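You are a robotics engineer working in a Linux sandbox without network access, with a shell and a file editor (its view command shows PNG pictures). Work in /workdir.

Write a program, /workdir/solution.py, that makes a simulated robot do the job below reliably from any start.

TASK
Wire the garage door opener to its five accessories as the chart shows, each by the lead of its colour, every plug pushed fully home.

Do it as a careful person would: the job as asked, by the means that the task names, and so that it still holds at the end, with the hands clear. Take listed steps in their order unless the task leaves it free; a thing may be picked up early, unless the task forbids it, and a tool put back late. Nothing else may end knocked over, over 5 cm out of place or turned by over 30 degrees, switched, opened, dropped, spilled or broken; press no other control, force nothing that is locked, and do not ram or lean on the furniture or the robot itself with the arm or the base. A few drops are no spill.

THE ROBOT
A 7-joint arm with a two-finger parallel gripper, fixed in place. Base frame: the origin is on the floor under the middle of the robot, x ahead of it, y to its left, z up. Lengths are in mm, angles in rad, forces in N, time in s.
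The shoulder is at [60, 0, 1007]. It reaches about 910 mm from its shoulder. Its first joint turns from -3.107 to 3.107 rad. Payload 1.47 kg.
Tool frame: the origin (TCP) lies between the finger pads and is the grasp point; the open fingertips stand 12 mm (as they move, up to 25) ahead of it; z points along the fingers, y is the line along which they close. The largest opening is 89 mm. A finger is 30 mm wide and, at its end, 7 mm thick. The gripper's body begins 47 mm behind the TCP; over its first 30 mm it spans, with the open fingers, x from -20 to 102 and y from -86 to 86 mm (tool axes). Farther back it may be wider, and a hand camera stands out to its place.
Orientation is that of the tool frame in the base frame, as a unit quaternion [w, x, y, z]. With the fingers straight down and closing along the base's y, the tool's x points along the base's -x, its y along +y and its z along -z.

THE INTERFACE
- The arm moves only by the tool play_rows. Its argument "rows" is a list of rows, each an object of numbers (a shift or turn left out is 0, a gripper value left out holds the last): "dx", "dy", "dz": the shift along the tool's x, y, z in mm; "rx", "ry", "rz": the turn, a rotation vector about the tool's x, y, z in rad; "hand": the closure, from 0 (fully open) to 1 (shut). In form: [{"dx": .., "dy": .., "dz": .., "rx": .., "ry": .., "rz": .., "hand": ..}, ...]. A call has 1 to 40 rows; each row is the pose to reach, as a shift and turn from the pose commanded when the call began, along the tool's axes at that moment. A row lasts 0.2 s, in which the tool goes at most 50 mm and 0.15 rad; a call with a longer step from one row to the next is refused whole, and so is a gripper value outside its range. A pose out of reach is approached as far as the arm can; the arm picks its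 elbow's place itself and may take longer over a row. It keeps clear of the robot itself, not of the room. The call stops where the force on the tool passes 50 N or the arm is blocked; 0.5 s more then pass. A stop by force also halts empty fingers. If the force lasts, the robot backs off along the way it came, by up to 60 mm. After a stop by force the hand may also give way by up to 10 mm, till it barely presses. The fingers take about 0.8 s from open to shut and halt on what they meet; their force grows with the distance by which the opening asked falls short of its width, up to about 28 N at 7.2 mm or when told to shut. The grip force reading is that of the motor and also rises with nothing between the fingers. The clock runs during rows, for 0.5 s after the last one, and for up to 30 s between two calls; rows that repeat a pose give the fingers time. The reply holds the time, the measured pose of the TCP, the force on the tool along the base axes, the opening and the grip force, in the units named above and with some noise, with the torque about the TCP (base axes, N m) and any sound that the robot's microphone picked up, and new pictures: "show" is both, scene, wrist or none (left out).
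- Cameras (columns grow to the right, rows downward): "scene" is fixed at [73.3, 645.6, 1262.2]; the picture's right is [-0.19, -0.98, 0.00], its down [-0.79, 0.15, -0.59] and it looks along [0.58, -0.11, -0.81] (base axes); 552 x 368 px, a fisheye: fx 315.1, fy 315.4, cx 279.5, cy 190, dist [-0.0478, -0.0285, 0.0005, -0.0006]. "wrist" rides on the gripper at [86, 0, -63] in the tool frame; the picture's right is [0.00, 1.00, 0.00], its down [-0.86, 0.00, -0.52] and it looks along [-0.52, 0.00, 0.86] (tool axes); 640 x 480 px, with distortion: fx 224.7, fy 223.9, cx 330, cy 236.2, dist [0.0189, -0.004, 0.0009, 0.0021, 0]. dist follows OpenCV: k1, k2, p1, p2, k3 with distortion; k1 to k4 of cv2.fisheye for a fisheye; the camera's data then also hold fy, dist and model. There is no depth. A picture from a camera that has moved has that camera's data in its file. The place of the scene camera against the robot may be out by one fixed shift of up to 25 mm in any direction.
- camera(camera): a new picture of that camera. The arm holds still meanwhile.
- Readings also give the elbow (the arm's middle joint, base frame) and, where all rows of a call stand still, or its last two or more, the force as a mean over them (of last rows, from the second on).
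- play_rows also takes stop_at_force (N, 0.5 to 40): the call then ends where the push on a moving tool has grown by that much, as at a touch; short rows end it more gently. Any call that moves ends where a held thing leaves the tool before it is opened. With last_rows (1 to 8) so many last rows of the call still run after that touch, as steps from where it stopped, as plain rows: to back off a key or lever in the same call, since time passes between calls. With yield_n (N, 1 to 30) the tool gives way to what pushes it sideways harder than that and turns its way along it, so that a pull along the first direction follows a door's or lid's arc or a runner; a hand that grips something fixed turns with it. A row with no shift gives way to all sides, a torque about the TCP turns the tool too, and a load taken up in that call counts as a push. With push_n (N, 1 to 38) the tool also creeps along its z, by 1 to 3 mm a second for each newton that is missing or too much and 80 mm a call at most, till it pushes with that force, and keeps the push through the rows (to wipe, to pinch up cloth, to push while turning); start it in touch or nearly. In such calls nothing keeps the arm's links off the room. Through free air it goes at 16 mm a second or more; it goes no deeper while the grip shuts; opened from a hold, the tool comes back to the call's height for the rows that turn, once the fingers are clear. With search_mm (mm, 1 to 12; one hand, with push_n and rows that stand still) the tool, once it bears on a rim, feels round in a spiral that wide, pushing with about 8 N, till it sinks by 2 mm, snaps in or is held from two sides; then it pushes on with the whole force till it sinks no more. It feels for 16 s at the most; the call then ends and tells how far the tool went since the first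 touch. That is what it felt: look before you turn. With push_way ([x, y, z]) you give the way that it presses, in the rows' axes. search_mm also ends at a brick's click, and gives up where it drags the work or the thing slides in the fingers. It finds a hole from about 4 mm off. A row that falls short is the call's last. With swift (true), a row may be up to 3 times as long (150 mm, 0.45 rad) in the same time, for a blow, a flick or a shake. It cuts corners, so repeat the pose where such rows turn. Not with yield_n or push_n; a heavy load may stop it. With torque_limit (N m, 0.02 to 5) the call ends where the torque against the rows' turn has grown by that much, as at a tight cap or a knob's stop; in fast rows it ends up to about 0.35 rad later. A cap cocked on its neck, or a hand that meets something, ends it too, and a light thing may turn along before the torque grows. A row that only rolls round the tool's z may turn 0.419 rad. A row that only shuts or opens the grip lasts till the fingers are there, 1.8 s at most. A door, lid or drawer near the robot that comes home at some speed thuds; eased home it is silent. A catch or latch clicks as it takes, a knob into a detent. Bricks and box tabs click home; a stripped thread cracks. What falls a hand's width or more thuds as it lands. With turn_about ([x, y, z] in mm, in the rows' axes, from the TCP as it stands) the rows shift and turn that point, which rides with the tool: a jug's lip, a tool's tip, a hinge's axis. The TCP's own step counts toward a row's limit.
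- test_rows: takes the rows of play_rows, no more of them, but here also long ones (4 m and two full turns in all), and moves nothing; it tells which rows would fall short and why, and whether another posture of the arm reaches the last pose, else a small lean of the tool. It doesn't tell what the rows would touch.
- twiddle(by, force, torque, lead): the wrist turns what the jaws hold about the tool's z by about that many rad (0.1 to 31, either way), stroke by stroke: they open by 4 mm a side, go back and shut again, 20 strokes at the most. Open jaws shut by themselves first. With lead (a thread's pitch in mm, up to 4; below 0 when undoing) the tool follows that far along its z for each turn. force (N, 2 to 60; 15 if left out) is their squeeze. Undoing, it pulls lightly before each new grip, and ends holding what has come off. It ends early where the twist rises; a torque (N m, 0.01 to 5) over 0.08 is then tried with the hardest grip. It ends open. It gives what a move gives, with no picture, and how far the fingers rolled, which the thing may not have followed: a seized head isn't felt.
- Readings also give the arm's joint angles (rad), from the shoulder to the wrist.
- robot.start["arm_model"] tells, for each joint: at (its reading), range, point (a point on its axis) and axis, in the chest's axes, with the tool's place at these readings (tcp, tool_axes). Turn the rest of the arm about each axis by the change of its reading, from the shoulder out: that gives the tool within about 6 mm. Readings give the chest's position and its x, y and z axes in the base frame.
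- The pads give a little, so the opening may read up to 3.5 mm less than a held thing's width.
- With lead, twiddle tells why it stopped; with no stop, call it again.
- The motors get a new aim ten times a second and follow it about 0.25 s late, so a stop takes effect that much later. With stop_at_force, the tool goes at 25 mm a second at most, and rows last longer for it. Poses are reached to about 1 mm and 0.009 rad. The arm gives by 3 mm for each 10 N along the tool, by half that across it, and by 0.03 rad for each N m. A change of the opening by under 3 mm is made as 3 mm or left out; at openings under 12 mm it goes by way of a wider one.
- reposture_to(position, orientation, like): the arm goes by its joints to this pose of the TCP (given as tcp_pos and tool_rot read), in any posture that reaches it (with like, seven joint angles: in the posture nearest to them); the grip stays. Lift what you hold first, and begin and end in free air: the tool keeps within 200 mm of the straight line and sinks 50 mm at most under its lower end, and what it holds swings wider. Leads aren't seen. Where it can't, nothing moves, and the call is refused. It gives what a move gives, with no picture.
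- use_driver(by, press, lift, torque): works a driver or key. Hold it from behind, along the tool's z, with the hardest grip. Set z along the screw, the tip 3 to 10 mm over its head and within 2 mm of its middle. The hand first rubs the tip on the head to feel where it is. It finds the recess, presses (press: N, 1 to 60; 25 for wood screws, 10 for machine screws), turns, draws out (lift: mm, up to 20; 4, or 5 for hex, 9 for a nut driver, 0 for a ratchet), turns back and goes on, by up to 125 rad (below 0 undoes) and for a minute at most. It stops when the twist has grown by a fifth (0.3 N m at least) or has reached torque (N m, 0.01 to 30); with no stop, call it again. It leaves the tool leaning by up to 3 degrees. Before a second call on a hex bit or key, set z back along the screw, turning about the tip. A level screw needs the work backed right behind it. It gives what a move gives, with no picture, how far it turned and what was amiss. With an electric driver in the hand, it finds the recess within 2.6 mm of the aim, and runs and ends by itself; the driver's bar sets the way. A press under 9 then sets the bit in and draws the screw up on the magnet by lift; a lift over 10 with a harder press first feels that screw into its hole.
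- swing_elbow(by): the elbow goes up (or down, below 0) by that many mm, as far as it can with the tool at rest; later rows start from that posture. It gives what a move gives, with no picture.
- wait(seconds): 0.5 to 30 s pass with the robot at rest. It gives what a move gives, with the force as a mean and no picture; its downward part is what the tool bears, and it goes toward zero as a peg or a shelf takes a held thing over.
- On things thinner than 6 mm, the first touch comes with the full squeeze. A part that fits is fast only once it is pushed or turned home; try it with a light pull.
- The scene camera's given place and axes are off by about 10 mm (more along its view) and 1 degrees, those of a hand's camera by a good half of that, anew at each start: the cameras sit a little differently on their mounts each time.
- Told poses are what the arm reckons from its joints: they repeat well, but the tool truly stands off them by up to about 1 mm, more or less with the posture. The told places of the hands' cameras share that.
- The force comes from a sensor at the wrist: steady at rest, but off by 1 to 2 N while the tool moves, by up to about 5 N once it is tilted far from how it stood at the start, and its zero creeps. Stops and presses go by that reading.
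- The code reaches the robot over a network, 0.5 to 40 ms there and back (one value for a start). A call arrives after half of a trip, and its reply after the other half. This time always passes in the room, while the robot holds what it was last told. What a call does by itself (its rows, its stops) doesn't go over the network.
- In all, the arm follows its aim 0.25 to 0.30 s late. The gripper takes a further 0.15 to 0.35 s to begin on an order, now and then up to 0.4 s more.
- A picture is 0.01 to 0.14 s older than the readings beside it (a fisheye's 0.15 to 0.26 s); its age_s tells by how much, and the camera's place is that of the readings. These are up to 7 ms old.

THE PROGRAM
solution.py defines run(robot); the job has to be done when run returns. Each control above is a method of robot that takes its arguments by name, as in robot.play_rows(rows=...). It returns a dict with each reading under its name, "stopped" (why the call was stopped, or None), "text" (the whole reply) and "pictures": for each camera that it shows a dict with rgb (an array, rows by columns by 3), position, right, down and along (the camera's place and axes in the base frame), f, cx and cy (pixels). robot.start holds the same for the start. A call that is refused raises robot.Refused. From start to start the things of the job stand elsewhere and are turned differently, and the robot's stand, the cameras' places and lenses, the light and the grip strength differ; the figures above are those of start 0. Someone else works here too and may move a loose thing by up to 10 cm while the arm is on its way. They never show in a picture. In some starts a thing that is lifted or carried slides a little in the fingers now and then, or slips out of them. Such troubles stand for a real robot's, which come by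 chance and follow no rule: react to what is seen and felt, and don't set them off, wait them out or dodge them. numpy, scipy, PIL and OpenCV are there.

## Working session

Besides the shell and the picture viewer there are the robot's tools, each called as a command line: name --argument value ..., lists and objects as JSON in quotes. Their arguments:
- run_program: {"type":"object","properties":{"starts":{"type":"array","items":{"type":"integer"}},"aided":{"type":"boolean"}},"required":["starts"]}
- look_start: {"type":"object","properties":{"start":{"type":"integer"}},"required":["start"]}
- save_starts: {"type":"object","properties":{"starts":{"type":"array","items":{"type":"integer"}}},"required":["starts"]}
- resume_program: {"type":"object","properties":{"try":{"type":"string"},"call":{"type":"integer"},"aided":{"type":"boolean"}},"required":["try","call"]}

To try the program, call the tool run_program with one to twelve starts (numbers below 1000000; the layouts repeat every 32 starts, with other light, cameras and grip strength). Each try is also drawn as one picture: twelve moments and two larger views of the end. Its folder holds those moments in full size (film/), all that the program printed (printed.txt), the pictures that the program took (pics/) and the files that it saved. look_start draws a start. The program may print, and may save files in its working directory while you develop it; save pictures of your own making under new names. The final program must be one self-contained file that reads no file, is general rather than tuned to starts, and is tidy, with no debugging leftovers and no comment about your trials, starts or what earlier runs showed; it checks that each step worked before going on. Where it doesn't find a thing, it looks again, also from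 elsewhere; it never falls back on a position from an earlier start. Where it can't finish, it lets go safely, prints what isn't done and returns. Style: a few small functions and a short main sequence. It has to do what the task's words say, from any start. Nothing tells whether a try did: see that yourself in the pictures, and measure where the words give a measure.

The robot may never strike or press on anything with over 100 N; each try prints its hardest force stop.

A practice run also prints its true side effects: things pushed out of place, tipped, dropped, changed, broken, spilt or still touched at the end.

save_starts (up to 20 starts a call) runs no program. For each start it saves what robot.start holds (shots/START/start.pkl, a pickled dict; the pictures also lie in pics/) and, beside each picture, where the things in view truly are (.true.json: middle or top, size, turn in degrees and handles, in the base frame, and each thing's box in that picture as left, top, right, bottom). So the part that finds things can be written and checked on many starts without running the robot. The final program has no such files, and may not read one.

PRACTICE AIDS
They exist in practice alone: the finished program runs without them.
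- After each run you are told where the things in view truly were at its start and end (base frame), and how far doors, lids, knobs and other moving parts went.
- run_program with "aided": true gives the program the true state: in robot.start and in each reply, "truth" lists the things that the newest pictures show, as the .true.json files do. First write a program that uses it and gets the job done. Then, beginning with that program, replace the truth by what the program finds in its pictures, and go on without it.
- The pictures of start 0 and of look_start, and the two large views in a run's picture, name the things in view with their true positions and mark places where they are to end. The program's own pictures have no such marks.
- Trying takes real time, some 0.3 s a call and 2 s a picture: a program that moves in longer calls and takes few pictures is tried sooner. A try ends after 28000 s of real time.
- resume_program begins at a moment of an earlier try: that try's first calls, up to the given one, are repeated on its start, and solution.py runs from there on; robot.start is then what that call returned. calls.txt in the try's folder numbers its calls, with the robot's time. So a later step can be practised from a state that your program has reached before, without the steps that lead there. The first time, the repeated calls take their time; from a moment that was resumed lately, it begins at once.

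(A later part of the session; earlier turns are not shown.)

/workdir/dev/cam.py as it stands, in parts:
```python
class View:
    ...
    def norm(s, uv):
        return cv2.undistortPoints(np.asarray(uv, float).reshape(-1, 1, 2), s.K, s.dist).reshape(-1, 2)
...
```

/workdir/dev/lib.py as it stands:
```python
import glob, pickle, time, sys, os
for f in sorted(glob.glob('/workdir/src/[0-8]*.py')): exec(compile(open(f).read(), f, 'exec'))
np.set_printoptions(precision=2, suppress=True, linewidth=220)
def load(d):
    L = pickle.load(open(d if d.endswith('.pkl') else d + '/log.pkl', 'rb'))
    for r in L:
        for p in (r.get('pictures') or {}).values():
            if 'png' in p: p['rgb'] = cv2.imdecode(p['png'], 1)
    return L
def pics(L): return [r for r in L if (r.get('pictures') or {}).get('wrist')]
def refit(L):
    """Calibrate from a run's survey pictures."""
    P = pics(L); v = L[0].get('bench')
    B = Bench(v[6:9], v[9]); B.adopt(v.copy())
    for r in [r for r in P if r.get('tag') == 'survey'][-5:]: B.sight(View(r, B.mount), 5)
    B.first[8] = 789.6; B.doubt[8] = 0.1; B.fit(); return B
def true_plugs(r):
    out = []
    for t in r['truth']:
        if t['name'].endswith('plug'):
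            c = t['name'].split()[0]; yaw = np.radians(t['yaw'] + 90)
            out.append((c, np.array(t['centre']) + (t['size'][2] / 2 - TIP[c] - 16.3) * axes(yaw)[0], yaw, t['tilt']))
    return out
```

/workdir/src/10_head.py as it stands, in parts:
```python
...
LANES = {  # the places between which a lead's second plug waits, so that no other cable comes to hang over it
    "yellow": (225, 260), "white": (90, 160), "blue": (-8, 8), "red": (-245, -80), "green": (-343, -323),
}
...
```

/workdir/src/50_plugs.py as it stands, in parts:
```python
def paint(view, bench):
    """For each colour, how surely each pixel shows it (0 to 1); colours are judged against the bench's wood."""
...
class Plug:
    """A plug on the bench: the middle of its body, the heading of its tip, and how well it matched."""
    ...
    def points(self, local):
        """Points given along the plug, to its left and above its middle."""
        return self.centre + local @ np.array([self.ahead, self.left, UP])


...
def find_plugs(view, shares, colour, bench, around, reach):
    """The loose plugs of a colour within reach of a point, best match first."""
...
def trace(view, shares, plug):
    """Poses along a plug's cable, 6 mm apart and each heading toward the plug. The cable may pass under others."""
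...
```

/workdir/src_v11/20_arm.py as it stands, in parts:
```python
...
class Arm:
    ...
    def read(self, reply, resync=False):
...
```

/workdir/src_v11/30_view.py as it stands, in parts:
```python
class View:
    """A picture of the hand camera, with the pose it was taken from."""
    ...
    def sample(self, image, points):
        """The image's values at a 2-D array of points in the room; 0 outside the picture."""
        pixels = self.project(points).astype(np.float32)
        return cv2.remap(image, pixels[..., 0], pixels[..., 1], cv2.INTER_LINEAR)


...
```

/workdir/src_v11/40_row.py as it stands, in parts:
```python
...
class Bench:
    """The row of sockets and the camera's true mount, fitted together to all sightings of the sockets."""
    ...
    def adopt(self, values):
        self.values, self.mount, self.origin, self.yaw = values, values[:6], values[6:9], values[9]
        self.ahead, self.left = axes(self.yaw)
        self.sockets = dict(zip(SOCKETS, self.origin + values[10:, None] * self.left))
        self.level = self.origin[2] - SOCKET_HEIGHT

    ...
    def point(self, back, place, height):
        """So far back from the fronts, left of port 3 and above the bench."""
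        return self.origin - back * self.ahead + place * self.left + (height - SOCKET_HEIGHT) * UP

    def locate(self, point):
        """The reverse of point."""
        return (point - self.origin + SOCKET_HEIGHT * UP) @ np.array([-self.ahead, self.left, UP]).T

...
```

run_program --starts '[96,97,101,102,106,107,76,77,78,79,80,81]' --aided true

```text
start 96: the program ran to its end; ended at 368 s after 195 calls; force stops 0; side effects: none; picture: runs/013_start96/film.png
truly, at the start (base frame, mm): yellow lead middle [393.0, 542.0, 743.0]; yellow plug middle [500.0, 525.0, 747.0], turned -85.0 degrees; yellow plug middle [495.0, 577.0, 747.0], turned -85.0 degrees; blue lead middle [404.0, 201.0, 743.0]; blue plug middle [510.0, 215.0, 747.0], turned -96.0 degrees; blue plug middle [504.0, 163.0, 747.0], turned -97.0 degrees; white lead middle [368.0, 283.0, 744.0]; white plug middle [466.0, 327.0, 747.0], turned -51.0 degrees; white plug middle [434.0, 367.0, 747.0], turned -51.0 degrees; red lead middle [361.0, 22.0, 744.0]; red plug middle [427.0, 101.0, 747.0], turned -55.0 degrees; red plug middle [465.0, 60.0, 747.0], turned -56.0 degrees; green lead middle [323.0, -5.0, 743.0]; green plug middle [436.0, -21.0, 748.0], turned -109.0 degrees; green plug middle [404.0, -67.0, 747.0], turned -112.0 degrees
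truly, at the end (base frame, mm): yellow lead middle [393.0, 542.0, 743.0]; blue lead middle [403.0, 194.0, 743.0]; blue plug middle [511.0, 216.0, 747.0], turned -96.0 degrees; blue plug middle [504.0, 153.0, 747.0], turned -94.0 degrees; white lead middle [369.0, 283.0, 744.0]; white plug middle [467.0, 327.0, 747.0], turned -52.0 degrees; white plug middle [434.0, 367.0, 747.0], turned -51.0 degrees; red lead middle [309.0, 33.0, 743.0]; red plug middle [419.0, 101.0, 747.0], turned -64.0 degrees; red plug middle [404.0, -18.0, 747.0], turned -98.0 degrees; green lead middle [323.0, -12.0, 746.0]; green plug middle [440.0, -21.0, 754.0], turned -104.0 degrees; green plug middle [404.0, -68.0, 747.0], turned -108.0 degrees

start 97: the program ran to its end; ended at 221 s after 102 calls; force stops 0; side effects: none; picture: runs/013_start97/film.png
truly, at the start (base frame, mm): yellow lead middle [-1.0, 563.0, 743.0]; yellow plug middle [97.0, 605.0, 747.0], turned -53.0 degrees; yellow plug middle [66.0, 647.0, 747.0], turned -53.0 degrees; blue lead middle [226.0, 324.0, 743.0]; blue plug middle [296.0, 406.0, 748.0], turned -54.0 degrees; blue plug middle [326.0, 363.0, 747.0], turned -55.0 degrees; white lead middle [200.0, 360.0, 744.0]; white plug middle [258.0, 452.0, 747.0], turned -17.0 degrees; white plug middle [208.0, 467.0, 747.0], turned -17.0 degrees; red lead middle [386.0, 185.0, 744.0]; red plug middle [395.0, 290.0, 747.0], turned -18.0 degrees; red plug middle [445.0, 274.0, 747.0], turned -18.0 degrees; green lead middle [434.0, 146.0, 744.0]; green plug middle [498.0, 234.0, 748.0], turned -48.0 degrees; green plug middle [529.0, 193.0, 747.0], turned -50.0 degrees
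truly, at the end (base frame, mm): yellow lead middle [-1.0, 563.0, 743.0]; yellow plug middle [97.0, 605.0, 747.0], turned -53.0 degrees; yellow plug middle [66.0, 647.0, 747.0], turned -53.0 degrees; blue lead middle [230.0, 320.0, 743.0]; blue plug middle [298.0, 407.0, 747.0], turned -53.0 degrees; blue plug middle [326.0, 363.0, 747.0], turned -54.0 degrees; white lead middle [193.0, 363.0, 745.0]; white plug middle [258.0, 452.0, 748.0], turned -19.0 degrees; white plug middle [207.0, 465.0, 747.0], turned -25.0 degrees; red lead middle [386.0, 185.0, 744.0]; red plug middle [395.0, 290.0, 747.0], turned -18.0 degrees; red plug middle [445.0, 274.0, 747.0], turned -18.0 degrees; green lead middle [434.0, 146.0, 744.0]; green plug middle [498.0, 234.0, 748.0], turned -48.0 degrees; green plug middle [529.0, 193.0, 747.0], turned -50.0 degrees

start 101: the program ran to its end; ended at 214 s after 108 calls; force stops 0; side effects: none; picture: runs/013_start101/film.png
truly, at the start (base frame, mm): yellow lead middle [433.0, 566.0, 743.0]; yellow plug middle [508.0, 488.0, 747.0], turned -123.0 degrees; yellow plug middle [536.0, 532.0, 747.0], turned -123.0 degrees; blue lead middle [429.0, 195.0, 744.0]; blue plug middle [519.0, 253.0, 747.0], turned -72.0 degrees; blue plug middle [535.0, 204.0, 747.0], turned -72.0 degrees; white lead middle [416.0, 330.0, 743.0]; white plug middle [520.0, 305.0, 747.0], turned -89.0 degrees; white plug middle [519.0, 357.0, 747.0], turned -89.0 degrees; red lead middle [402.0, 154.0, 743.0]; red plug middle [512.0, 152.0, 748.0], turned -97.0 degrees; red plug middle [491.0, 108.0, 747.0], turned -103.0 degrees; green lead middle [430.0, 43.0, 743.0]; green plug middle [534.0, 15.0, 747.0], turned -119.0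 degrees; green plug middle [508.0, -31.0, 747.0], turned -119.0 degrees
truly, at the end (base frame, mm): yellow lead middle [433.0, 566.0, 743.0]; yellow plug middle [508.0, 488.0, 747.0], turned -123.0 degrees; yellow plug middle [536.0, 532.0, 747.0], turned -123.0 degrees; blue lead middle [414.0, 212.0, 744.0]; blue plug middle [519.0, 254.0, 747.0], turned -78.0 degrees; blue plug middle [509.0, 207.0, 762.0], turned -74.0 degrees; white lead middle [416.0, 330.0, 743.0]; white plug middle [520.0, 305.0, 747.0], turned -89.0 degrees; white plug middle [519.0, 357.0, 747.0], turned -89.0 degrees; red lead middle [408.0, 170.0, 743.0]; red plug middle [528.0, 201.0, 747.0], turned -89.0 degrees; red plug middle [491.0, 108.0, 747.0], turned -103.0 degrees; green lead middle [430.0, 43.0, 743.0]; green plug middle [534.0, 15.0, 747.0], turned -119.0 degrees; green plug middle [508.0, -31.0, 747.0], turned -119.0 degrees

start 102: the program ran to its end; ended at 53 s after 25 calls; force stops 0; side effects: none; picture: runs/013_start102/film.png
truly, at the start (base frame, mm): yellow lead middle [80.0, 639.0, 743.0]; yellow plug middle [185.0, 663.0, 747.0], turned -63.0 degrees; yellow plug middle [161.0, 709.0, 747.0], turned -63.0 degrees; blue lead middle [224.0, 461.0, 744.0]; blue plug middle [278.0, 549.0, 747.0], turned -49.0 degrees; blue plug middle [320.0, 516.0, 747.0], turned -45.0 degrees; white lead middle [189.0, 563.0, 743.0]; white plug middle [281.0, 611.0, 747.0], turned -48.0 degrees; white plug middle [250.0, 657.0, 747.0], turned -46.0 degrees; red lead middle [411.0, 289.0, 743.0]; red plug middle [473.0, 375.0, 747.0], turned -50.0 degrees; red plug middle [506.0, 335.0, 747.0], turned -50.0 degrees; green lead middle [531.0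, 204.0, 743.0]; green plug middle [587.0, 296.0, 747.0], turned -45.0 degrees; green plug middle [624.0, 259.0, 747.0], turned -45.0 degrees
truly, at the end (base frame, mm): yellow lead middle [80.0, 639.0, 743.0]; yellow plug middle [185.0, 663.0, 747.0], turned -63.0 degrees; yellow plug middle [161.0, 709.0, 747.0], turned -63.0 degrees; blue lead middle [224.0, 461.0, 744.0]; blue plug middle [278.0, 549.0, 747.0], turned -49.0 degrees; blue plug middle [320.0, 516.0, 747.0], turned -45.0 degrees; white lead middle [189.0, 563.0, 743.0]; white plug middle [281.0, 611.0, 747.0], turned -48.0 degrees; white plug middle [250.0, 657.0, 747.0], turned -46.0 degrees; red lead middle [411.0, 289.0, 743.0]; red plug middle [473.0, 375.0, 747.0], turned -50.0 degrees; red plug middle [506.0, 335.0, 747.0], turned -50.0 degrees; green lead middle [531.0, 204.0, 743.0]; green plug middle [587.0, 296.0, 747.0], turned -45.0 degrees; green plug middle [624.0, 259.0, 747.0], turned -45.0 degrees

start 106: the program ran to its end; ended at 232 s after 109 calls; force stops 0; side effects: none; picture: runs/013_start106/film.png
truly, at the start (base frame, mm): yellow lead middle [-7.0, 543.0, 743.0]; yellow plug middle [80.0, 606.0, 747.0], turned -40.0 degrees; yellow plug middle [40.0, 639.0, 747.0], turned -40.0 degrees; blue lead middle [237.0, 350.0, 744.0]; blue plug middle [226.0, 457.0, 747.0], turned -8.0 degrees; blue plug middle [277.0, 450.0, 747.0], turned -8.0 degrees; white lead middle [116.0, 409.0, 743.0]; white plug middle [165.0, 504.0, 747.0], turned -13.0 degrees; white plug middle [115.0, 516.0, 747.0], turned -13.0 degrees; red lead middle [248.0, 284.0, 743.0]; red plug middle [304.0, 373.0, 747.0], turned -46.0 degrees; red plug middle [339.0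, 336.0, 747.0], turned -46.0 degrees; green lead middle [381.0, 151.0, 743.0]; green plug middle [464.0, 220.0, 747.0], turned -64.0 degrees; green plug middle [486.0, 173.0, 747.0], turned -64.0 degrees
truly, at the end (base frame, mm): yellow lead middle [-7.0, 543.0, 743.0]; yellow plug middle [80.0, 606.0, 747.0], turned -40.0 degrees; yellow plug middle [40.0, 639.0, 747.0], turned -40.0 degrees; blue lead middle [226.0, 351.0, 746.0]; blue plug middle [225.0, 457.0, 747.0], turned -15.0 degrees; blue plug middle [274.0, 447.0, 748.0], turned -9.0 degrees; white lead middle [116.0, 409.0, 743.0]; white plug middle [165.0, 504.0, 747.0], turned -13.0 degrees; white plug middle [115.0, 516.0, 747.0], turned -13.0 degrees; red lead middle [248.0, 283.0, 743.0]; red plug middle [303.0, 373.0, 747.0], turned -44.0 degrees; red plug middle [339.0, 336.0, 747.0], turned -46.0 degrees; green lead middle [381.0, 151.0, 743.0]; green plug middle [464.0, 220.0, 747.0], turned -64.0 degrees; green plug middle [486.0, 173.0, 747.0], turned -64.0 degrees

start 107: the program ran to its end; ended at 210 s after 98 calls; force stops 0; side effects: none; picture: runs/013_start107/film.png
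truly, at the start (base frame, mm): yellow lead middle [396.0, 467.0, 743.0]; yellow plug middle [503.0, 454.0, 747.0], turned -83.0 degrees; yellow plug middle [496.0, 505.0, 747.0], turned -83.0 degrees; blue lead middle [410.0, 71.0, 744.0]; blue plug middle [503.0, 123.0, 747.0], turned -74.0 degrees; blue plug middle [518.0, 73.0, 748.0], turned -77.0 degrees; white lead middle [396.0, 306.0, 743.0]; white plug middle [499.0, 278.0, 747.0], turned -91.0 degrees; white plug middle [500.0, 330.0, 747.0], turned -91.0 degrees; red lead middle [411.0, -2.0, 744.0]; red plug middle [515.0, 11.0, 747.0], turned -96.0 degrees; red plug middle [510.0, -41.0, 747.0], turned -96.0 degrees; green lead middle [389.0, -156.0, 743.0]; green plug middle [474.0, -89.0, 747.0], turned -65.0 degrees; green plug middle [495.0, -136.0, 747.0], turned -65.0 degrees
truly, at the end (base frame, mm): yellow lead middle [396.0, 467.0, 743.0]; yellow plug middle [503.0, 454.0, 747.0], turned -83.0 degrees; yellow plug middle [496.0, 505.0, 747.0], turned -83.0 degrees; blue lead middle [403.0, 79.0, 743.0]; blue plug middle [498.0, 130.0, 747.0], turned -80.0 degrees; blue plug middle [510.0, 73.0, 747.0], turned -77.0 degrees; white lead middle [396.0, 306.0, 743.0]; white plug middle [499.0, 278.0, 747.0], turned -91.0 degrees; white plug middle [500.0, 330.0, 747.0], turned -91.0 degrees; red lead middle [408.0, -7.0, 744.0]; red plug middle [509.0, 11.0, 748.0], turned -95.0 degrees; red plug middle [510.0, -41.0, 747.0], turned -96.0 degrees; green lead middle [389.0, -156.0, 743.0]; green plug middle [474.0, -89.0, 747.0], turned -65.0 degrees; green plug middle [495.0, -136.0, 747.0], turned -65.0 degrees

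start 76: the program ran to its end; ended at 49 s after 27 calls; force stops 0; side effects: none; picture: runs/013_start76/film.png
truly, at the start (base frame, mm): yellow lead middle [93.0, 511.0, 744.0]; yellow plug middle [172.0, 585.0, 747.0], turned -33.0 degrees; yellow plug middle [129.0, 612.0, 747.0], turned -32.0 degrees; blue lead middle [320.0, 275.0, 743.0]; blue plug middle [356.0, 376.0, 747.0], turned -33.0 degrees; blue plug middle [400.0, 348.0, 747.0], turned -34.0 degrees; white lead middle [135.0, 429.0, 743.0]; white plug middle [236.0, 482.0, 747.0], turned -50.0 degrees; white plug middle [194.0, 505.0, 748.0], turned -57.0 degrees; red lead middle [329.0, 204.0, 744.0]; red plug middle [399.0, 283.0, 748.0], turned -57.0 degrees; red plug middle [430.0, 238.0, 747.0], turned -57.0 degrees; green lead middle [435.0, 114.0, 743.0]; green plug middle [500.0, 200.0, 747.0], turned -51.0 degrees; green plug middle [533.0, 160.0, 747.0], turned -51.0 degrees
truly, at the end (base frame, mm): yellow lead middle [93.0, 511.0, 744.0]; yellow plug middle [172.0, 585.0, 747.0], turned -33.0 degrees; yellow plug middle [129.0, 612.0, 747.0], turned -32.0 degrees; blue lead middle [320.0, 275.0, 743.0]; blue plug middle [356.0, 376.0, 747.0], turned -33.0 degrees; blue plug middle [400.0, 348.0, 747.0], turned -34.0 degrees; white lead middle [135.0, 429.0, 743.0]; white plug middle [236.0, 482.0, 747.0], turned -50.0 degrees; white plug middle [194.0, 505.0, 748.0], turned -57.0 degrees; red lead middle [329.0, 204.0, 744.0]; red plug middle [399.0, 283.0, 748.0], turned -57.0 degrees; red plug middle [430.0, 238.0, 747.0], turned -57.0 degrees; green lead middle [435.0, 114.0, 743.0]; green plug middle [500.0, 200.0, 747.0], turned -51.0 degrees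; green plug middle [533.0, 160.0, 747.0], turned -51.0 degrees

start 77: the program ran to its end; ended at 53 s after 25 calls; force stops 0; side effects: none; picture: runs/013_start77/film.png
truly, at the start (base frame, mm): yellow lead middle [393.0, 465.0, 743.0]; yellow plug middle [501.0, 454.0, 747.0], turned -84.0 degrees; yellow plug middle [494.0, 506.0, 747.0], turned -82.0 degrees; blue lead middle [395.0, 244.0, 743.0]; blue plug middle [496.0, 278.0, 747.0], turned -84.0 degrees; blue plug middle [501.0, 227.0, 747.0], turned -85.0 degrees; white lead middle [389.0, 420.0, 745.0]; white plug middle [468.0, 349.0, 747.0], turned -116.0 degrees; white plug middle [495.0, 393.0, 748.0], turned -118.0 degrees; red lead middle [422.0, 127.0, 743.0]; red plug middle [526.0, 110.0, 747.0], turned -113.0 degrees; red plug middle [505.0, 63.0, 747.0], turned -114.0 degrees; green lead middle [374.0, -184.0, 743.0]; green plug middle [442.0, -101.0, 747.0], turned -53.0 degrees; green plug middle [473.0, -143.0, 747.0], turned -54.0 degrees
truly, at the end (base frame, mm): yellow lead middle [393.0, 465.0, 743.0]; yellow plug middle [501.0, 454.0, 747.0], turned -84.0 degrees; blue lead middle [395.0, 244.0, 743.0]; blue plug middle [496.0, 278.0, 747.0], turned -84.0 degrees; blue plug middle [501.0, 227.0, 747.0], turned -85.0 degrees; white lead middle [389.0, 420.0, 745.0]; white plug middle [468.0, 349.0, 747.0], turned -116.0 degrees; white plug middle [495.0, 393.0, 748.0], turned -118.0 degrees; red lead middle [422.0, 127.0, 743.0]; red plug middle [526.0, 110.0, 747.0], turned -113.0 degrees; red plug middle [505.0, 63.0, 747.0], turned -114.0 degrees; green lead middle [374.0, -184.0, 743.0]; green plug middle [442.0, -101.0, 747.0], turned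 -53.0 degrees; green plug middle [473.0, -143.0, 747.0], turned -54.0 degrees

start 78: the program ran to its end; ended at 52 s after 27 calls; force stops 0; side effects: none; picture: runs/013_start78/film.png
truly, at the start (base frame, mm): blue lead middle [210.0, 354.0, 743.0]; blue plug middle [265.0, 446.0, 747.0], turned -45.0 degrees; blue plug middle [302.0, 409.0, 747.0], turned -45.0 degrees; white lead middle [99.0, 551.0, 743.0]; white plug middle [206.0, 551.0, 747.0], turned -76.0 degrees; white plug middle [193.0, 601.0, 747.0], turned -76.0 degrees; red lead middle [310.0, 267.0, 743.0]; red plug middle [329.0, 371.0, 747.0], turned -24.0 degrees; red plug middle [376.0, 350.0, 747.0], turned -24.0 degrees; green lead middle [431.0, 235.0, 743.0]; green plug middle [472.0, 335.0, 747.0], turned -36.0 degrees; green plug middle [514.0, 304.0, 747.0], turned -36.0 degrees
truly, at the end (base frame, mm): blue lead middle [210.0, 354.0, 743.0]; blue plug middle [265.0, 446.0, 747.0], turned -45.0 degrees; blue plug middle [302.0, 409.0, 747.0], turned -45.0 degrees; white lead middle [99.0, 551.0, 743.0]; white plug middle [206.0, 551.0, 747.0], turned -76.0 degrees; white plug middle [193.0, 601.0, 747.0], turned -76.0 degrees; red lead middle [310.0, 267.0, 743.0]; red plug middle [329.0, 371.0, 747.0], turned -24.0 degrees; red plug middle [376.0, 350.0, 747.0], turned -24.0 degrees; green lead middle [431.0, 235.0, 743.0]; green plug middle [472.0, 335.0, 747.0], turned -36.0 degrees; green plug middle [514.0, 304.0, 747.0], turned -36.0 degrees

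start 79: the program ran to its end; ended at 53 s after 27 calls; force stops 0; side effects: none; picture: runs/013_start79/film.png
truly, at the start (base frame, mm): yellow lead middle [18.0, 561.0, 743.0]; yellow plug middle [125.0, 578.0, 747.0], turned -67.0 degrees; yellow plug middle [104.0, 626.0, 747.0], turned -67.0 degrees; blue lead middle [200.0, 369.0, 744.0]; blue plug middle [278.0, 455.0, 748.0], turned -50.0 degrees; blue plug middle [288.0, 408.0, 747.0], turned -48.0 degrees; white lead middle [264.0, 413.0, 744.0]; white plug middle [308.0, 509.0, 747.0], turned -7.0 degrees; white plug middle [255.0, 521.0, 747.0], turned -12.0 degrees; red lead middle [342.0, 342.0, 745.0]; red plug middle [352.0, 447.0, 747.0], turned -19.0 degrees; red plug middle [400.0, 430.0, 747.0], turned -21.0 degrees; green lead middle [518.0, 171.0, 743.0]; green plug middle [569.0, 266.0, 747.0], turned -42.0 degrees; green plug middle [607.0, 231.0, 747.0], turned -42.0 degrees
truly, at the end (base frame, mm): yellow lead middle [18.0, 561.0, 743.0]; yellow plug middle [125.0, 578.0, 747.0], turned -67.0 degrees; yellow plug middle [104.0, 626.0, 747.0], turned -67.0 degrees; blue lead middle [200.0, 369.0, 744.0]; blue plug middle [278.0, 455.0, 748.0], turned -50.0 degrees; blue plug middle [288.0, 408.0, 747.0], turned -48.0 degrees; white lead middle [264.0, 413.0, 744.0]; white plug middle [308.0, 509.0, 747.0], turned -7.0 degrees; white plug middle [255.0, 521.0, 747.0], turned -12.0 degrees; red lead middle [342.0, 342.0, 745.0]; red plug middle [352.0, 447.0, 747.0], turned -19.0 degrees; red plug middle [400.0, 430.0, 747.0], turned -21.0 degrees; green lead middle [518.0, 171.0, 743.0]; green plug middle [569.0, 266.0, 747.0], turned -42.0 degrees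; green plug middle [607.0, 231.0, 747.0], turned -42.0 degrees

start 80: the program ran to its end; ended at 374 s after 175 calls; force stops 0; side effects: none; picture: runs/013_start80/film.png
truly, at the start (base frame, mm): yellow lead middle [72.0, 519.0, 743.0]; yellow plug middle [140.0, 603.0, 748.0], turned -26.0 degrees; yellow plug middle [93.0, 625.0, 747.0], turned -25.0 degrees; blue lead middle [181.0, 334.0, 744.0]; blue plug middle [261.0, 409.0, 747.0], turned -60.0 degrees; blue plug middle [282.0, 362.0, 747.0], turned -61.0 degrees; white lead middle [144.0, 459.0, 744.0]; white plug middle [249.0, 489.0, 747.0], turned -59.0 degrees; white plug middle [219.0, 532.0, 747.0], turned -62.0 degrees; red lead middle [237.0, 250.0, 743.0]; red plug middle [323.0, 310.0, 747.0], turned -70.0 degrees; red plug middle [342.0, 261.0, 747.0], turned -70.0 degrees; green lead middle [328.0, 141.0, 743.0]; green plug middle [392.0, 228.0, 747.0], turned -50.0 degrees; green plug middle [425.0, 188.0, 747.0], turned -50.0 degrees
truly, at the end (base frame, mm): yellow lead middle [66.0, 514.0, 743.0]; yellow plug middle [132.0, 594.0, 747.0], turned -23.0 degrees; blue lead middle [189.0, 323.0, 744.0]; blue plug middle [262.0, 408.0, 747.0], turned -49.0 degrees; blue plug middle [285.0, 361.0, 748.0], turned -59.0 degrees; white lead middle [138.0, 449.0, 744.0]; white plug middle [249.0, 489.0, 747.0], turned -60.0 degrees; white plug middle [204.0, 517.0, 748.0], turned -63.0 degrees; red lead middle [238.0, 248.0, 743.0]; red plug middle [326.0, 311.0, 747.0], turned -69.0 degrees; red plug middle [347.0, 249.0, 747.0], turned -72.0 degrees; green lead middle [328.0, 141.0, 743.0]; green plug middle [392.0, 228.0, 747.0], turned -50.0 degrees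; green plug middle [425.0, 188.0, 747.0], turned -50.0 degrees

start 81: the program ran to its end; ended at 46 s after 25 calls; force stops 0; side effects: none; picture: runs/013_start81/film.png
truly, at the start (base frame, mm): yellow lead middle [422.0, 538.0, 743.0]; yellow plug middle [526.0, 511.0, 747.0], turned -90.0 degrees; yellow plug middle [527.0, 563.0, 747.0], turned -90.0 degrees; blue lead middle [430.0, 287.0, 743.0]; blue plug middle [540.0, 280.0, 747.0], turned -115.0 degrees; blue plug middle [519.0, 233.0, 747.0], turned -115.0 degrees; white lead middle [374.0, 368.0, 742.0]; white plug middle [448.0, 291.0, 747.0], turned -122.0 degrees; white plug middle [476.0, 335.0, 747.0], turned -122.0 degrees; red lead middle [481.0, 130.0, 743.0]; red plug middle [579.0, 169.0, 747.0], turned -82.0 degrees; red plug middle [585.0, 118.0, 747.0], turned -83.0 degrees; green lead middle [426.0, -72.0, 743.0]; green plug middle [529.0, -103.0, 747.0], turned -121.0 degrees; green plug middle [503.0, -148.0, 747.0], turned -121.0 degrees
truly, at the end (base frame, mm): yellow lead middle [422.0, 538.0, 743.0]; yellow plug middle [526.0, 511.0, 747.0], turned -90.0 degrees; yellow plug middle [527.0, 563.0, 747.0], turned -90.0 degrees; blue lead middle [430.0, 287.0, 743.0]; blue plug middle [540.0, 280.0, 747.0], turned -115.0 degrees; blue plug middle [519.0, 233.0, 747.0], turned -115.0 degrees; white lead middle [374.0, 368.0, 742.0]; white plug middle [448.0, 291.0, 747.0], turned -122.0 degrees; white plug middle [476.0, 335.0, 747.0], turned -122.0 degrees; red lead middle [481.0, 130.0, 743.0]; red plug middle [579.0, 169.0, 747.0], turned -82.0 degrees; red plug middle [585.0, 118.0, 747.0], turned -83.0 degrees; green lead middle [426.0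, -72.0, 743.0]; green plug middle [529.0, -103.0, 747.0], turned -121.0 degrees; green plug middle [503.0, -148.0, 747.0], turned -121.0 degrees
```

```bash
cd /workdir; python3 dev/sum.py 'runs/013*' | grep -v "None,None" | cut -c1-200
```

```text
##### runs/013_start101
hook blue red #19 np.int6461,np.int64135  49,-45,18,64,4,19, 71,-96,-5, 93,-140,-15
unhook red #21  71 -96  92,-139,-13,0.99, 71,-97,-6,0.97 | park at [ 87. -31.] | laid
unhook blue #39  49 -45  50,-45,18,0.95 | park at [ 113. -113.] | FLIP | cl36 e0,0:24 s1.00 | touch 14.79
unhook blue #52  49 -45  50,-44,18,0.96 | park at [ 113. -113.] | FLIP | cl28 e10,-0:0 s1.00 | laid
unhook red #70  87 -31  94,-30,17,0.99 | park at [ 75. -96.] | FLIP | cl16 e0,0:12 s1.00 | laid
unhook blue #88  113 -113  108,-117,-21,0.93 | park at [ 75. -45.] | cl360 e-0,55:4 s1.00 | laid!
hook blue red #106 None,np.int6417  71,-39,19,66,4,14, 56,-48,1, 93,-140,-15
##### runs/013_start102
hook white blue #19 None,np.int6443  56,134,-1, 46,188,3,102,91,-3,96,37,-1
##### runs/013_start106
hook blue red #23 np.int6469,np.int64105 71,20,36,102,62,38,105,-51,1, 107,-103,-3
unhook red #25 105 -51  106,-102,-2,0.99,105,-51,1,0.99 | park at [112. 22.] | FLIP | cl32 e0,0:4 s1.00 | touch 2.21 | laid
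unhook blue #45 71 20 70,22,38,0.95 | park at [138. -77.] | FLIP | cl44 e10,0:0 s1.00 | touch -2.15 | laid
unhook red #67 112 22 116,19,32,0.99 | park at [105. -51.] | FLIP | touch -1.98 | laid
unhook blue #87 138 -77 137,-79,-7,0.98 | park at [75. 20.] | FLIP | cl184 e-30,-0:0 s0.99 | laid
hook blue red #107 None,np.int647 75,21,36,102,61,32,106,-52,0, 107,-104,-4
##### runs/013_start107
hook blue red #19 np.int64157,np.int6455  67,-77,13, 82,-28,18, 69,-139,-5, 73,-190,-7
unhook blue #23  67 -77  67,-77,13,0.93 | park at [ 103. -161.] | FLIP | laid
unhook red #43  69 -139  67,-140,-6,0.99 | park at [106. -61.] | FLIP | cl44 e10,-0:0 s1.00 | laid
unhook blue #61  103 -161  110,-161,-13,0.96 | park at [ 75. -77.] | FLIP | cl56 e-20,-0:0 s1.00 | laid!
unhook red #78 106 -61 105,-56,31,0.99 | park at [ 75. -139.] | FLIP | cl164 e-10,25:4 s1.00 | laid!
hook blue red #96 np.int6460,None  74,-77,13, 86,-20,10, 74,-139,-5, 73,-190,-7
##### runs/013_start76
hook yellow white #19 np.int6492,None  51,240,12, 63,291,15, 90,170,-13, 78,123,-4
hook blue red #25 np.int6467,None  56,-88,13, 67,-38,10, 101,-133,-10, 111,-184,-12
##### runs/013_start77
hook yellow white #17 np.int6440,None  85,253,7, 93,303,9, 90,193,-28,115,149,-27
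##### runs/013_start78
hook yellow white #17 None,np.int64203 192,236,12,206,286,16, 72,188,-29, 97,143,-31
##### runs/013_start79
##### runs/013_start80
hook yellow white #17 np.int64143,np.int6475  60,227,21, 77,275,23, 54,122,-19,62,69,-14
unhook yellow #19  60 227  61,226,17,0.96, 78,275,21,0.95 | park at [ 89. 104.] | laid
unhook white #35  54 122  56,122,-16,0.94,63,69,-14,0.87 | park at [ 98. 239.] | cl28 e0,0:20 s0.99 | touch 2.17 | laid!
unhook yellow #53  89 104  90,105,-23,0.98 | park at [ 75. 226.] | laid!
unhook white #69  98 239  95,239,36,0.92 | park at [ 75. 122.] | FLIP | cl336 e-10,25:8 s0.98 | laid!
hook yellow white #87 np.int6474,None  72,225,22, 84,284,27, 75,122,-20,62,69,-15
hook blue red #93 np.int6464,np.int64129 130,-45,-16,111,2,-15, 134,-111,-24, 156,-158,-25
unhook red #95  134 -111  134,-110,-24,0.94 | park at [152. -13.] | laid
unhook blue #113 130 -45 130,-45,-18,0.96,112,3,-14,0.89 | park at [ 174. -121.] | cl68 e20,-0:0 s1.00 | laid
unhook red #133 152 -13 154,-12,5,0.91 | park at [ 134. -111.] | cl108 e-20,-0:0 s1.00 | laid!
unhook blue #155  174 -121  172,-122,-41,0.94 | park at [130. -45.] | cl124 e-10,-25:0 s1.00 | laid
hook blue red #173 None,np.int6478 128,-47,-16,112,2,-2, 133,-112,-26, 162,-168,-28
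##### runs/013_start81
hook white blue #19 np.int6453,None 185,92,-31,159,136,-27,95,79,-26,116,32,-25
##### runs/013_start96
hook white blue #15 np.int6470,np.int64160 117,77,38,151,117,40, 75,-34,-6, 81,-86,-6
unhook blue #17  75 -34  75,-35,-7,0.9 | park at [159. 77.] | touch 1.66 | laid
unhook white #35 117 77 150,117,39,0.98,119,76,36,0.97 | park at [110. -56.] | FLIP | cl68 e20,0:4 s0.98 | laid
unhook blue #57 159 77 162,73,42,0.98 | park at [ 76. -34.] | FLIP | laid
unhook white #77 110 -56 107,-56,-15,0.97 | park at [117. 77.] | cl252 e-10,-25:12 s0.97 | laid
hook white blue #95 None,np.int6483 116,77,38,150,117,40, 74,-33,-7, 81,-95,-5
hook red green #99 np.int6476,np.int64124  118,-190,34, 157,-150,37, 149,-270,-19, 180,-315,-23
unhook green #103  149 -270  149,-271,-18,0.97 | park at [ 164. -188.] | REFUSED reposture_to it found no way there; nothing moved | REFUSED reposture_to it found no way there; nothing moved | REFUSED
unhook red #126  118 -190  120,-193,31,0.97 | park at [ 195. -281.] | REFUSED reposture_to it found no way there; nothing moved | REFUSED reposture_to it found no way there; nothing moved | REFUSED re
unhook green #164  164 -188  156,-189,19,0.94 | park at [ 149. -270.] | way 0.40 -0.00 | laid!
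unhook red #179  195 -281 
unhook red #181  195 -281 
hook red green #183 np.int64129,np.int64210  186,-268,-13, 165,-150,27, 144,-271,-14, 180,-316,-18
##### runs/013_start97
hook white blue #17 np.int6455,np.int64162 83,36,27,107,82,28, 89,-22,-8, 98,-73,-11
unhook blue #19  89 -22  99,-73,-10,0.97, 89,-23,-9,0.93 | park at [123. 44.] | FLIP | laid
unhook white #39 83 36 83,37,27,0.95 | park at [125. -42.] | FLIP | cl72 e20,-0:0 s0.97 | laid
unhook blue #57 123 45 128,44,24,0.99 | park at [ 89. -22.] | FLIP | laid
unhook white #74 125 -42 126,-44,-12,0.8 | park at [83. 36.] | FLIP | cl196 e-30,-0:0 s0.90 | laid
hook white blue #96 None,np.int6435 82,37,27,108,82,21, 87,-22,-8, 98,-72,-9
hook red green #102 None,np.int64159  76,-221,26, 100,-175,28, 69,-285,0, 75,-336,-7
```

```bash
cd /workdir; BOX=90,-230,10,270 python3 dev/plan.py 6 1.1 '013/101:19-21,39-39,70-70,88-88,106-106' '013/107:19-19,43-43,61-61,78-78,96-98' '013/106:23-23,45-45,67-67,87-87,107-109' && cp view/a.png view/b.png;  BOX=-80,-400,40,330 python3 dev/plan.py 6 1.1 '013/96:99-99,126-126,164-164,179-179,183-183' '013/97:102-102' && python3 -c "
import cv2,numpy as np; a=cv2.imread('view/b.png'); b=cv2.imread('view/a.png'); cv2.imwrite('view/a.png',np.vstack([a,b])); print(a.shape,b.shape)"
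```

```text
(711, 1746, 3) (265, 1746, 3)
```

View /workdir/view/a.png

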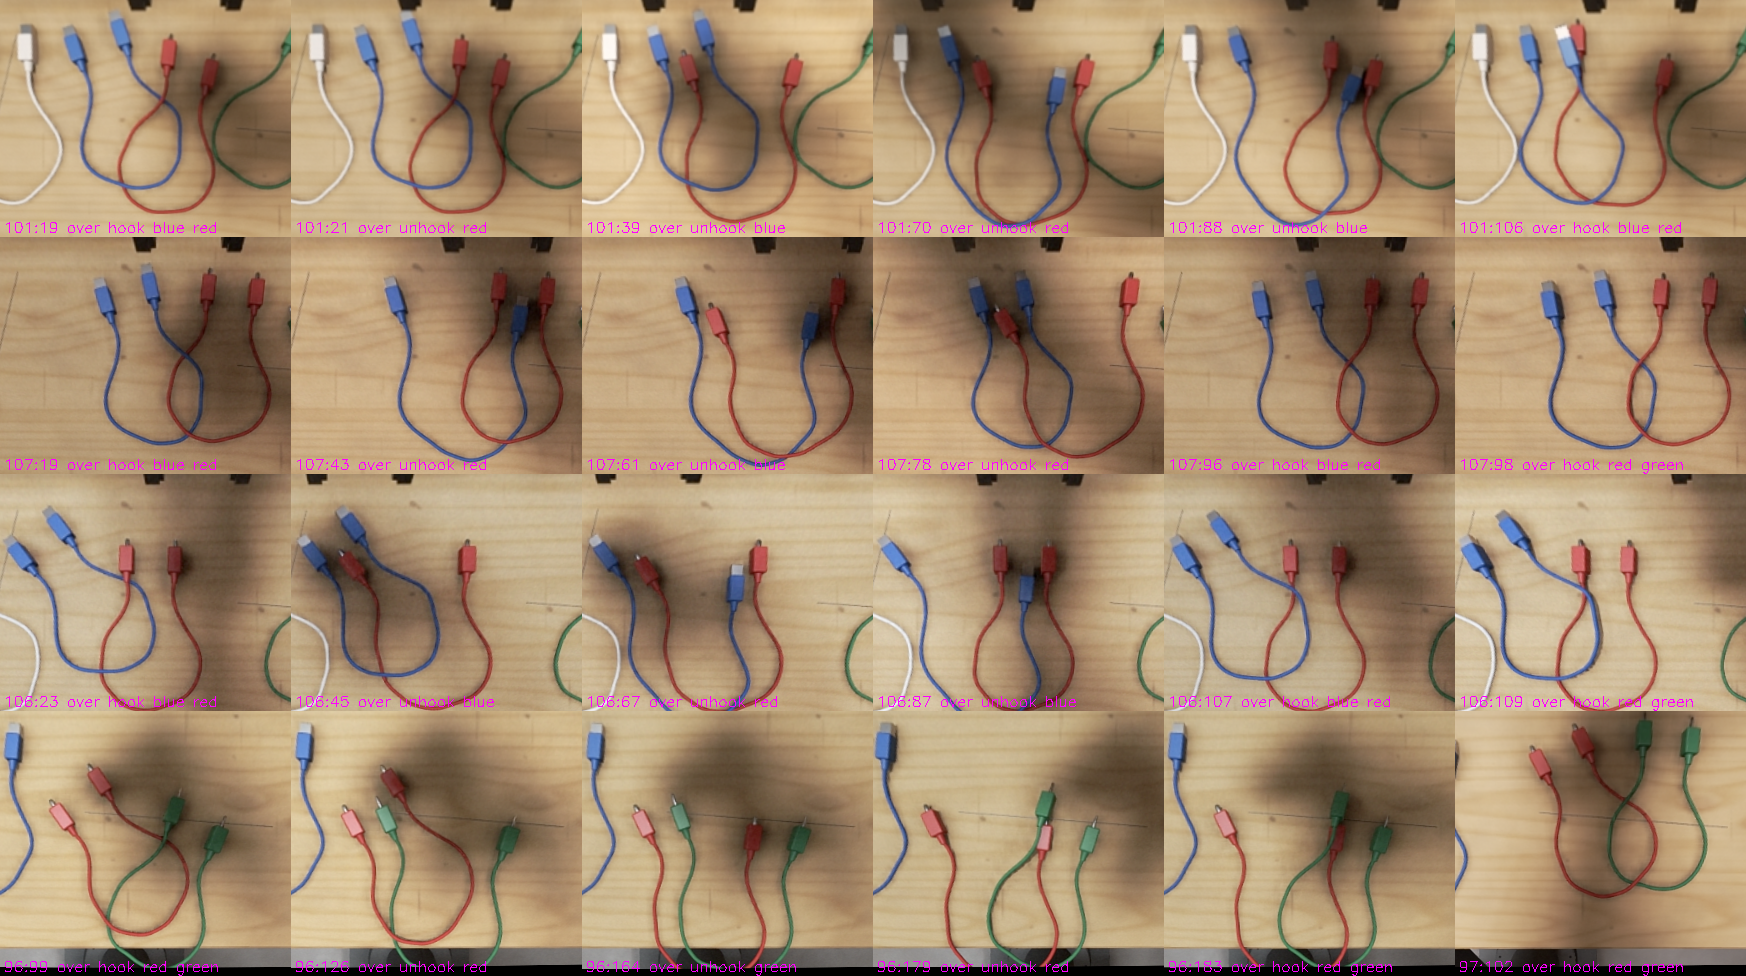

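```bash
cd /workdir; cat runs/013_start79/dbg.txt | cut -c1-220 | sed 's/array//g'; BOX=340,-160,10,310 python3 dev/plan.py 3 0.85 '013/79:over hook white' '013/102:over hook white' '013/76:over hook yellow' '013/77:over hook yellow' '013/78:over hook yellow' '013/81:over hook white' 
```

```text
bench [-4.28 -0.86  2.12] [376.54 519.61 790.04] 45.06 25
== hook yellow white call 17 [None, None] [(([139., 221.]), -22), (([120., 269.]), -18), (([85., 87.]), 34), (([56., 41.]), 36)]
== hook white blue call 19 [None, None] [(([57., 41.]), 37), (([87., 87.]), 35), (([118.,  25.]), -5), (([143., -15.]), -4)]
== hook blue red call 23 [None, None] [(([144., -16.]), -4), (([118.,  24.]), -4), (([ 70., -34.]), 27), (([ 48., -79.]), 24)]
== hook red green call 27 [None, None] [(([ 48., -80.]), 25), (([ 70., -34.]), 29), (([  46., -313.]), 3), (([  43., -365.]), 2)]
```

View /workdir/view/a.png

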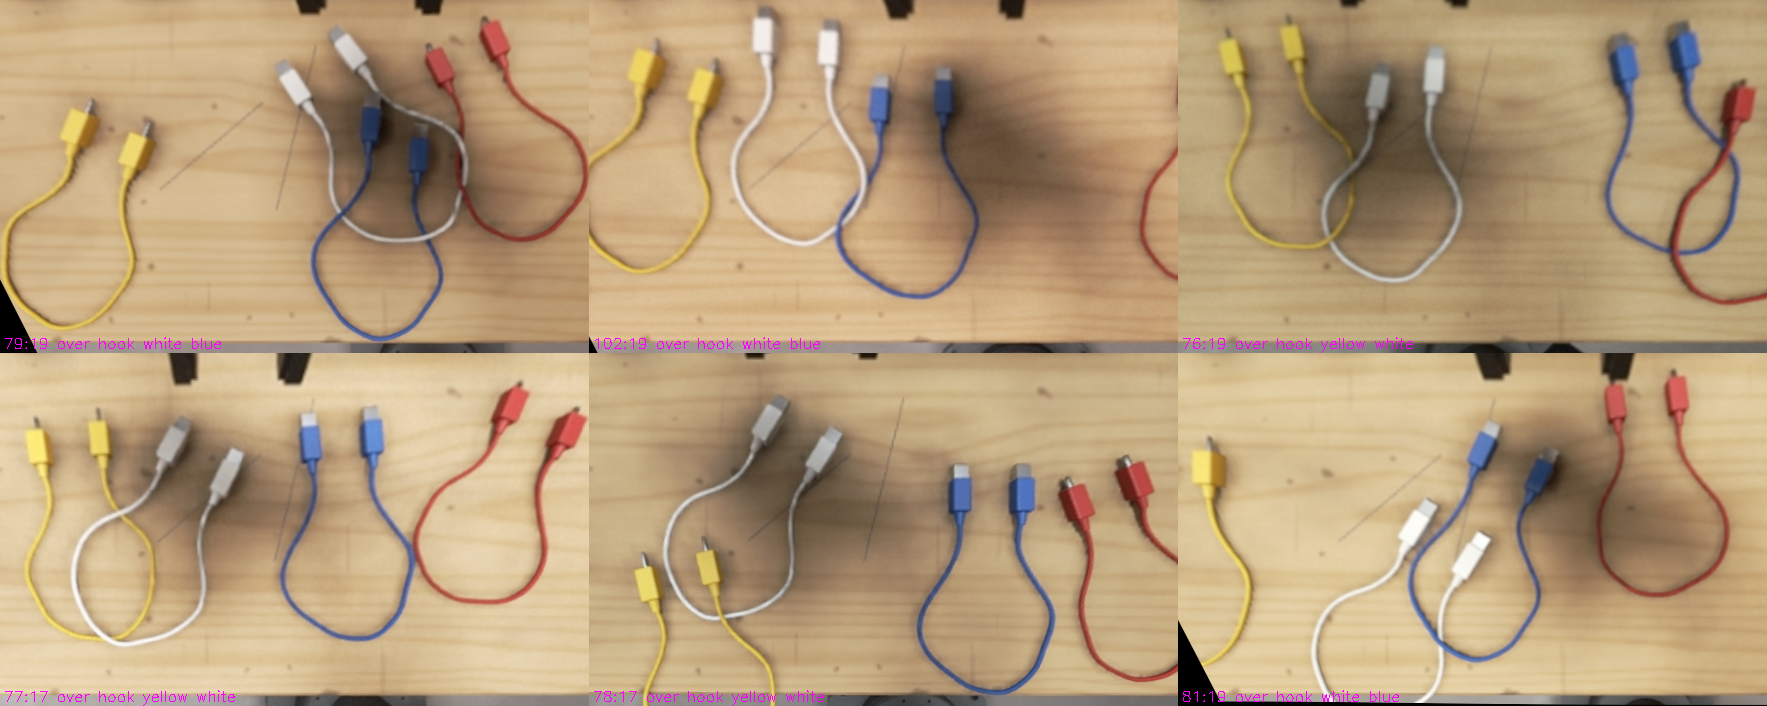

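```bash
cd /workdir; cat > dev/h3.py <<'E'
exec(open('/workdir/dev/lib.py').read())
ROW=list(LANES); out=[]
for d in sorted(sum([glob.glob(a) for a in sys.argv[1:]],[])):
    L=load(d); B=refit(L)
    for r in pics(L):
        t=r.get('tag','')
        if not t.startswith('over') or 'unhook' in t: continue
        v=View(r,B.mount); s=paint(v,B); pl=B.locate(v.position)[1]
        pairs=[tuple(t.split()[2:])] if 'hook' in t else list(zip(ROW,ROW[1:]))
        F={c:[p for p in find_plugs(v,s,c,B,B.point(150,pl,0),260) if p.score>0.5][:2] for c in set(sum(pairs,()))}
        for cs in pairs:
            leads=[sorted(F[c],key=lambda p:side*p.centre@B.left) for c,side in zip(cs,(1,-1))]
            if min(map(len,leads))<2: continue
            off=round(np.mean([B.locate(l[0].centre)[1] for l in leads])-pl)
            if abs(off)<170: out.append((d[-12:].split('/')[-1],r['call'],cs,off,{k:r[k] for k in ('pictures','tcp_pos','tool_rot')},B.values.copy(),[[(p.colour,p.centre,p.yaw) for p in l] for l in leads]))
pickle.dump(out,open('/tmp/hooks.pkl','wb')); print(len(out))
E
python3 dev/h3.py 'runs/012*' 'runs/013*'
cat > dev/h4.py <<'E'
exec(open('/workdir/dev/lib.py').read())
def cable(view, shares, plug):
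    return np.concatenate([plug.points(np.outer(range(14, -22, -1), [1, 0, 0]))]+[spot.centre - np.outer(range(6), spot.ahead) for spot in trace(view, shares, plug)])
def cover(view, own, other):
    apart = np.linalg.norm(own[:, None] - other, axis=-1)
    near = apart.min(1) < 3
    if not near.any(): return 0*apart[:,0]
    tints = [view.sample(view.rgb, line[None])[0] for line in (own, other)]
    weights = [np.exp(-np.linalg.norm(own[:, None] - line, axis=-1) / 8) * (apart.min(axis) > 5) for line, axis in ((own, 1), (other, 0))]
    mine, theirs = (w @ t / w.sum(1, keepdims=True) for w, t in zip(weights, tints))
    return near * ((tints[0] - mine) * (theirs - mine)).sum(1) / ((theirs - mine) ** 2).sum(1)
for d,call,cs,off,r,val,leads in pickle.load(open('/tmp/hooks.pkl','rb')):
    B=Bench(val[6:9],val[9]); B.adopt(val); v=View(r,B.mount); s=paint(v,B)
    lines=[cable(v,s,Plug(*l[0])) for l in leads]; o=[]
    for a,b in (lines,lines[::-1]):
        c=cover(v,a,b); near=np.linalg.norm(a[:,None]-b,axis=-1).min(1)<3; idx=np.flatnonzero(near)
        o.append(' '.join(f'{g[c[g].argmax()]}:{c[g].max():.2f}' for g in np.split(idx,np.flatnonzero(np.diff(idx)>3)+1) if len(g)))
    if any(o): print(d[-3:],call,*cs,off,' | '.join(o))
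E
python3 dev/h4.py
```

```text
147
t64 17 red green 40 111:0.91 296:0.10 | 47:0.14 164:1.10
t64 19 white blue 110 104:1.16 174:0.08 | 126:0.04 196:1.09
t64 19 red green -139 114:1.05 292:0.17 | 46:0.03 160:0.96
t64 23 white blue -71 101:1.11 173:-0.12 | 127:-0.01 199:1.31
t65 19 red green 12 94:1.04 207:0.12 | 88:-0.05 197:0.99
t65 23 white blue 93 90:0.89 227:0.10 | 70:0.12 199:1.10
t65 23 red green -166 95:0.97 206:0.10 | 87:0.04 199:1.13
t65 27 white blue -86 91:0.96 234:0.25 | 71:0.07 202:1.19
t66 19 blue red 28 93:0.80 204:0.98 | 102:0.21 223:0.11
t66 21 blue red -150 94:0.76 202:0.92 | 102:0.31 215:0.20
t67 23 blue red 11 108:0.00 221:0.06 | 101:1.05 213:1.09
t67 25 blue red -167 114:-0.02 226:0.05 | 99:1.09 214:1.06
t69 19 blue red 19 99:0.77 246:-0.05 | 64:0.33 174:1.12
t69 23 blue red -159 101:0.97 252:0.04 | 63:0.02 173:0.94
t70 25 white blue 20 137:0.20 174:1.09 | 82:1.06 124:0.02
t72 21 blue red 60 53:0.47 | 293:0.05
t72 23 blue red -117 68:1.08 | 281:0.01
t74 19 blue red 72 107:1.11 260:-0.05 | 38:0.25 143:1.07
t74 23 blue red -106 111:0.99 257:-0.01 | 38:0.41 142:1.02
t75 17 blue red 163 98:0.01 194:1.00 | 92:1.01 189:0.06
t75 21 blue red -14 97:-0.06 195:0.97 | 91:1.10 190:0.04
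101 19 blue red 48 100:0.85 250:0.08 | 62:0.17 172:1.09
101 106 blue red 76 41:0.79 203:-0.02 | 61:0.98 214:1.05
102 19 white blue 104 131:0.17 172:0.91 | 85:1.08 119:0.15
106 23 blue red 99 107:1.02 257:0.02 | 36:0.39 142:1.10
106 107 blue red 100 114:0.06 239:0.06 | 44:0.97 150:1.06
107 19 blue red 12 96:-0.00 195:0.96 | 92:1.04 188:0.07
107 96 blue red 11 98:0.78 182:0.99 | 95:0.44 179:0.04
t76 19 yellow white 58 128:0.98 198:0.19 | 83:0.13 151:0.88
t76 25 blue red 9 105:0.83 233:0.94 | 52:0.35 151:0.14
t77 17 yellow white 72 77:1.26 212:1.05 | 89:-0.08 221:0.13
t78 17 yellow white 67 59:0.09 | 240:1.05
t79 19 white blue 23 305:0.81 | 94:0.15
t80 17 yellow white 30 108:0.23 180:0.84 | 110:1.00 185:0.26
t80 87 yellow white 30 111:1.42 180:1.07 | 99:0.27 173:0.25
t80 93 blue red 45 104:1.00 149:0.02 | 126:0.19 164:1.04
t80 173 blue red 43 101:-0.05 169:-0.00 | 115:1.08 181:1.00
t81 19 white blue 75 90:1.00 | 197:0.11
t96 15 white blue 11 107:1.08 180:-0.04 | 125:0.03 196:1.22
t96 95 white blue 12 114:0.36 174:0.14 | 121:0.93 189:1.14
t96 99 red green -27 112:0.97 295:0.17 | 47:0.10 163:1.11
t96 183 red green -67 173:1.32 | 250:1.06
t97 17 white blue -7 93:1.11 232:-0.05 | 67:0.14 199:1.08
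t97 96 white blue -6 94:-0.05 216:-0.04 | 73:1.25 197:1.05
t97 102 red green -53 94:0.98 207:0.19 | 90:0.04 196:1.04
```

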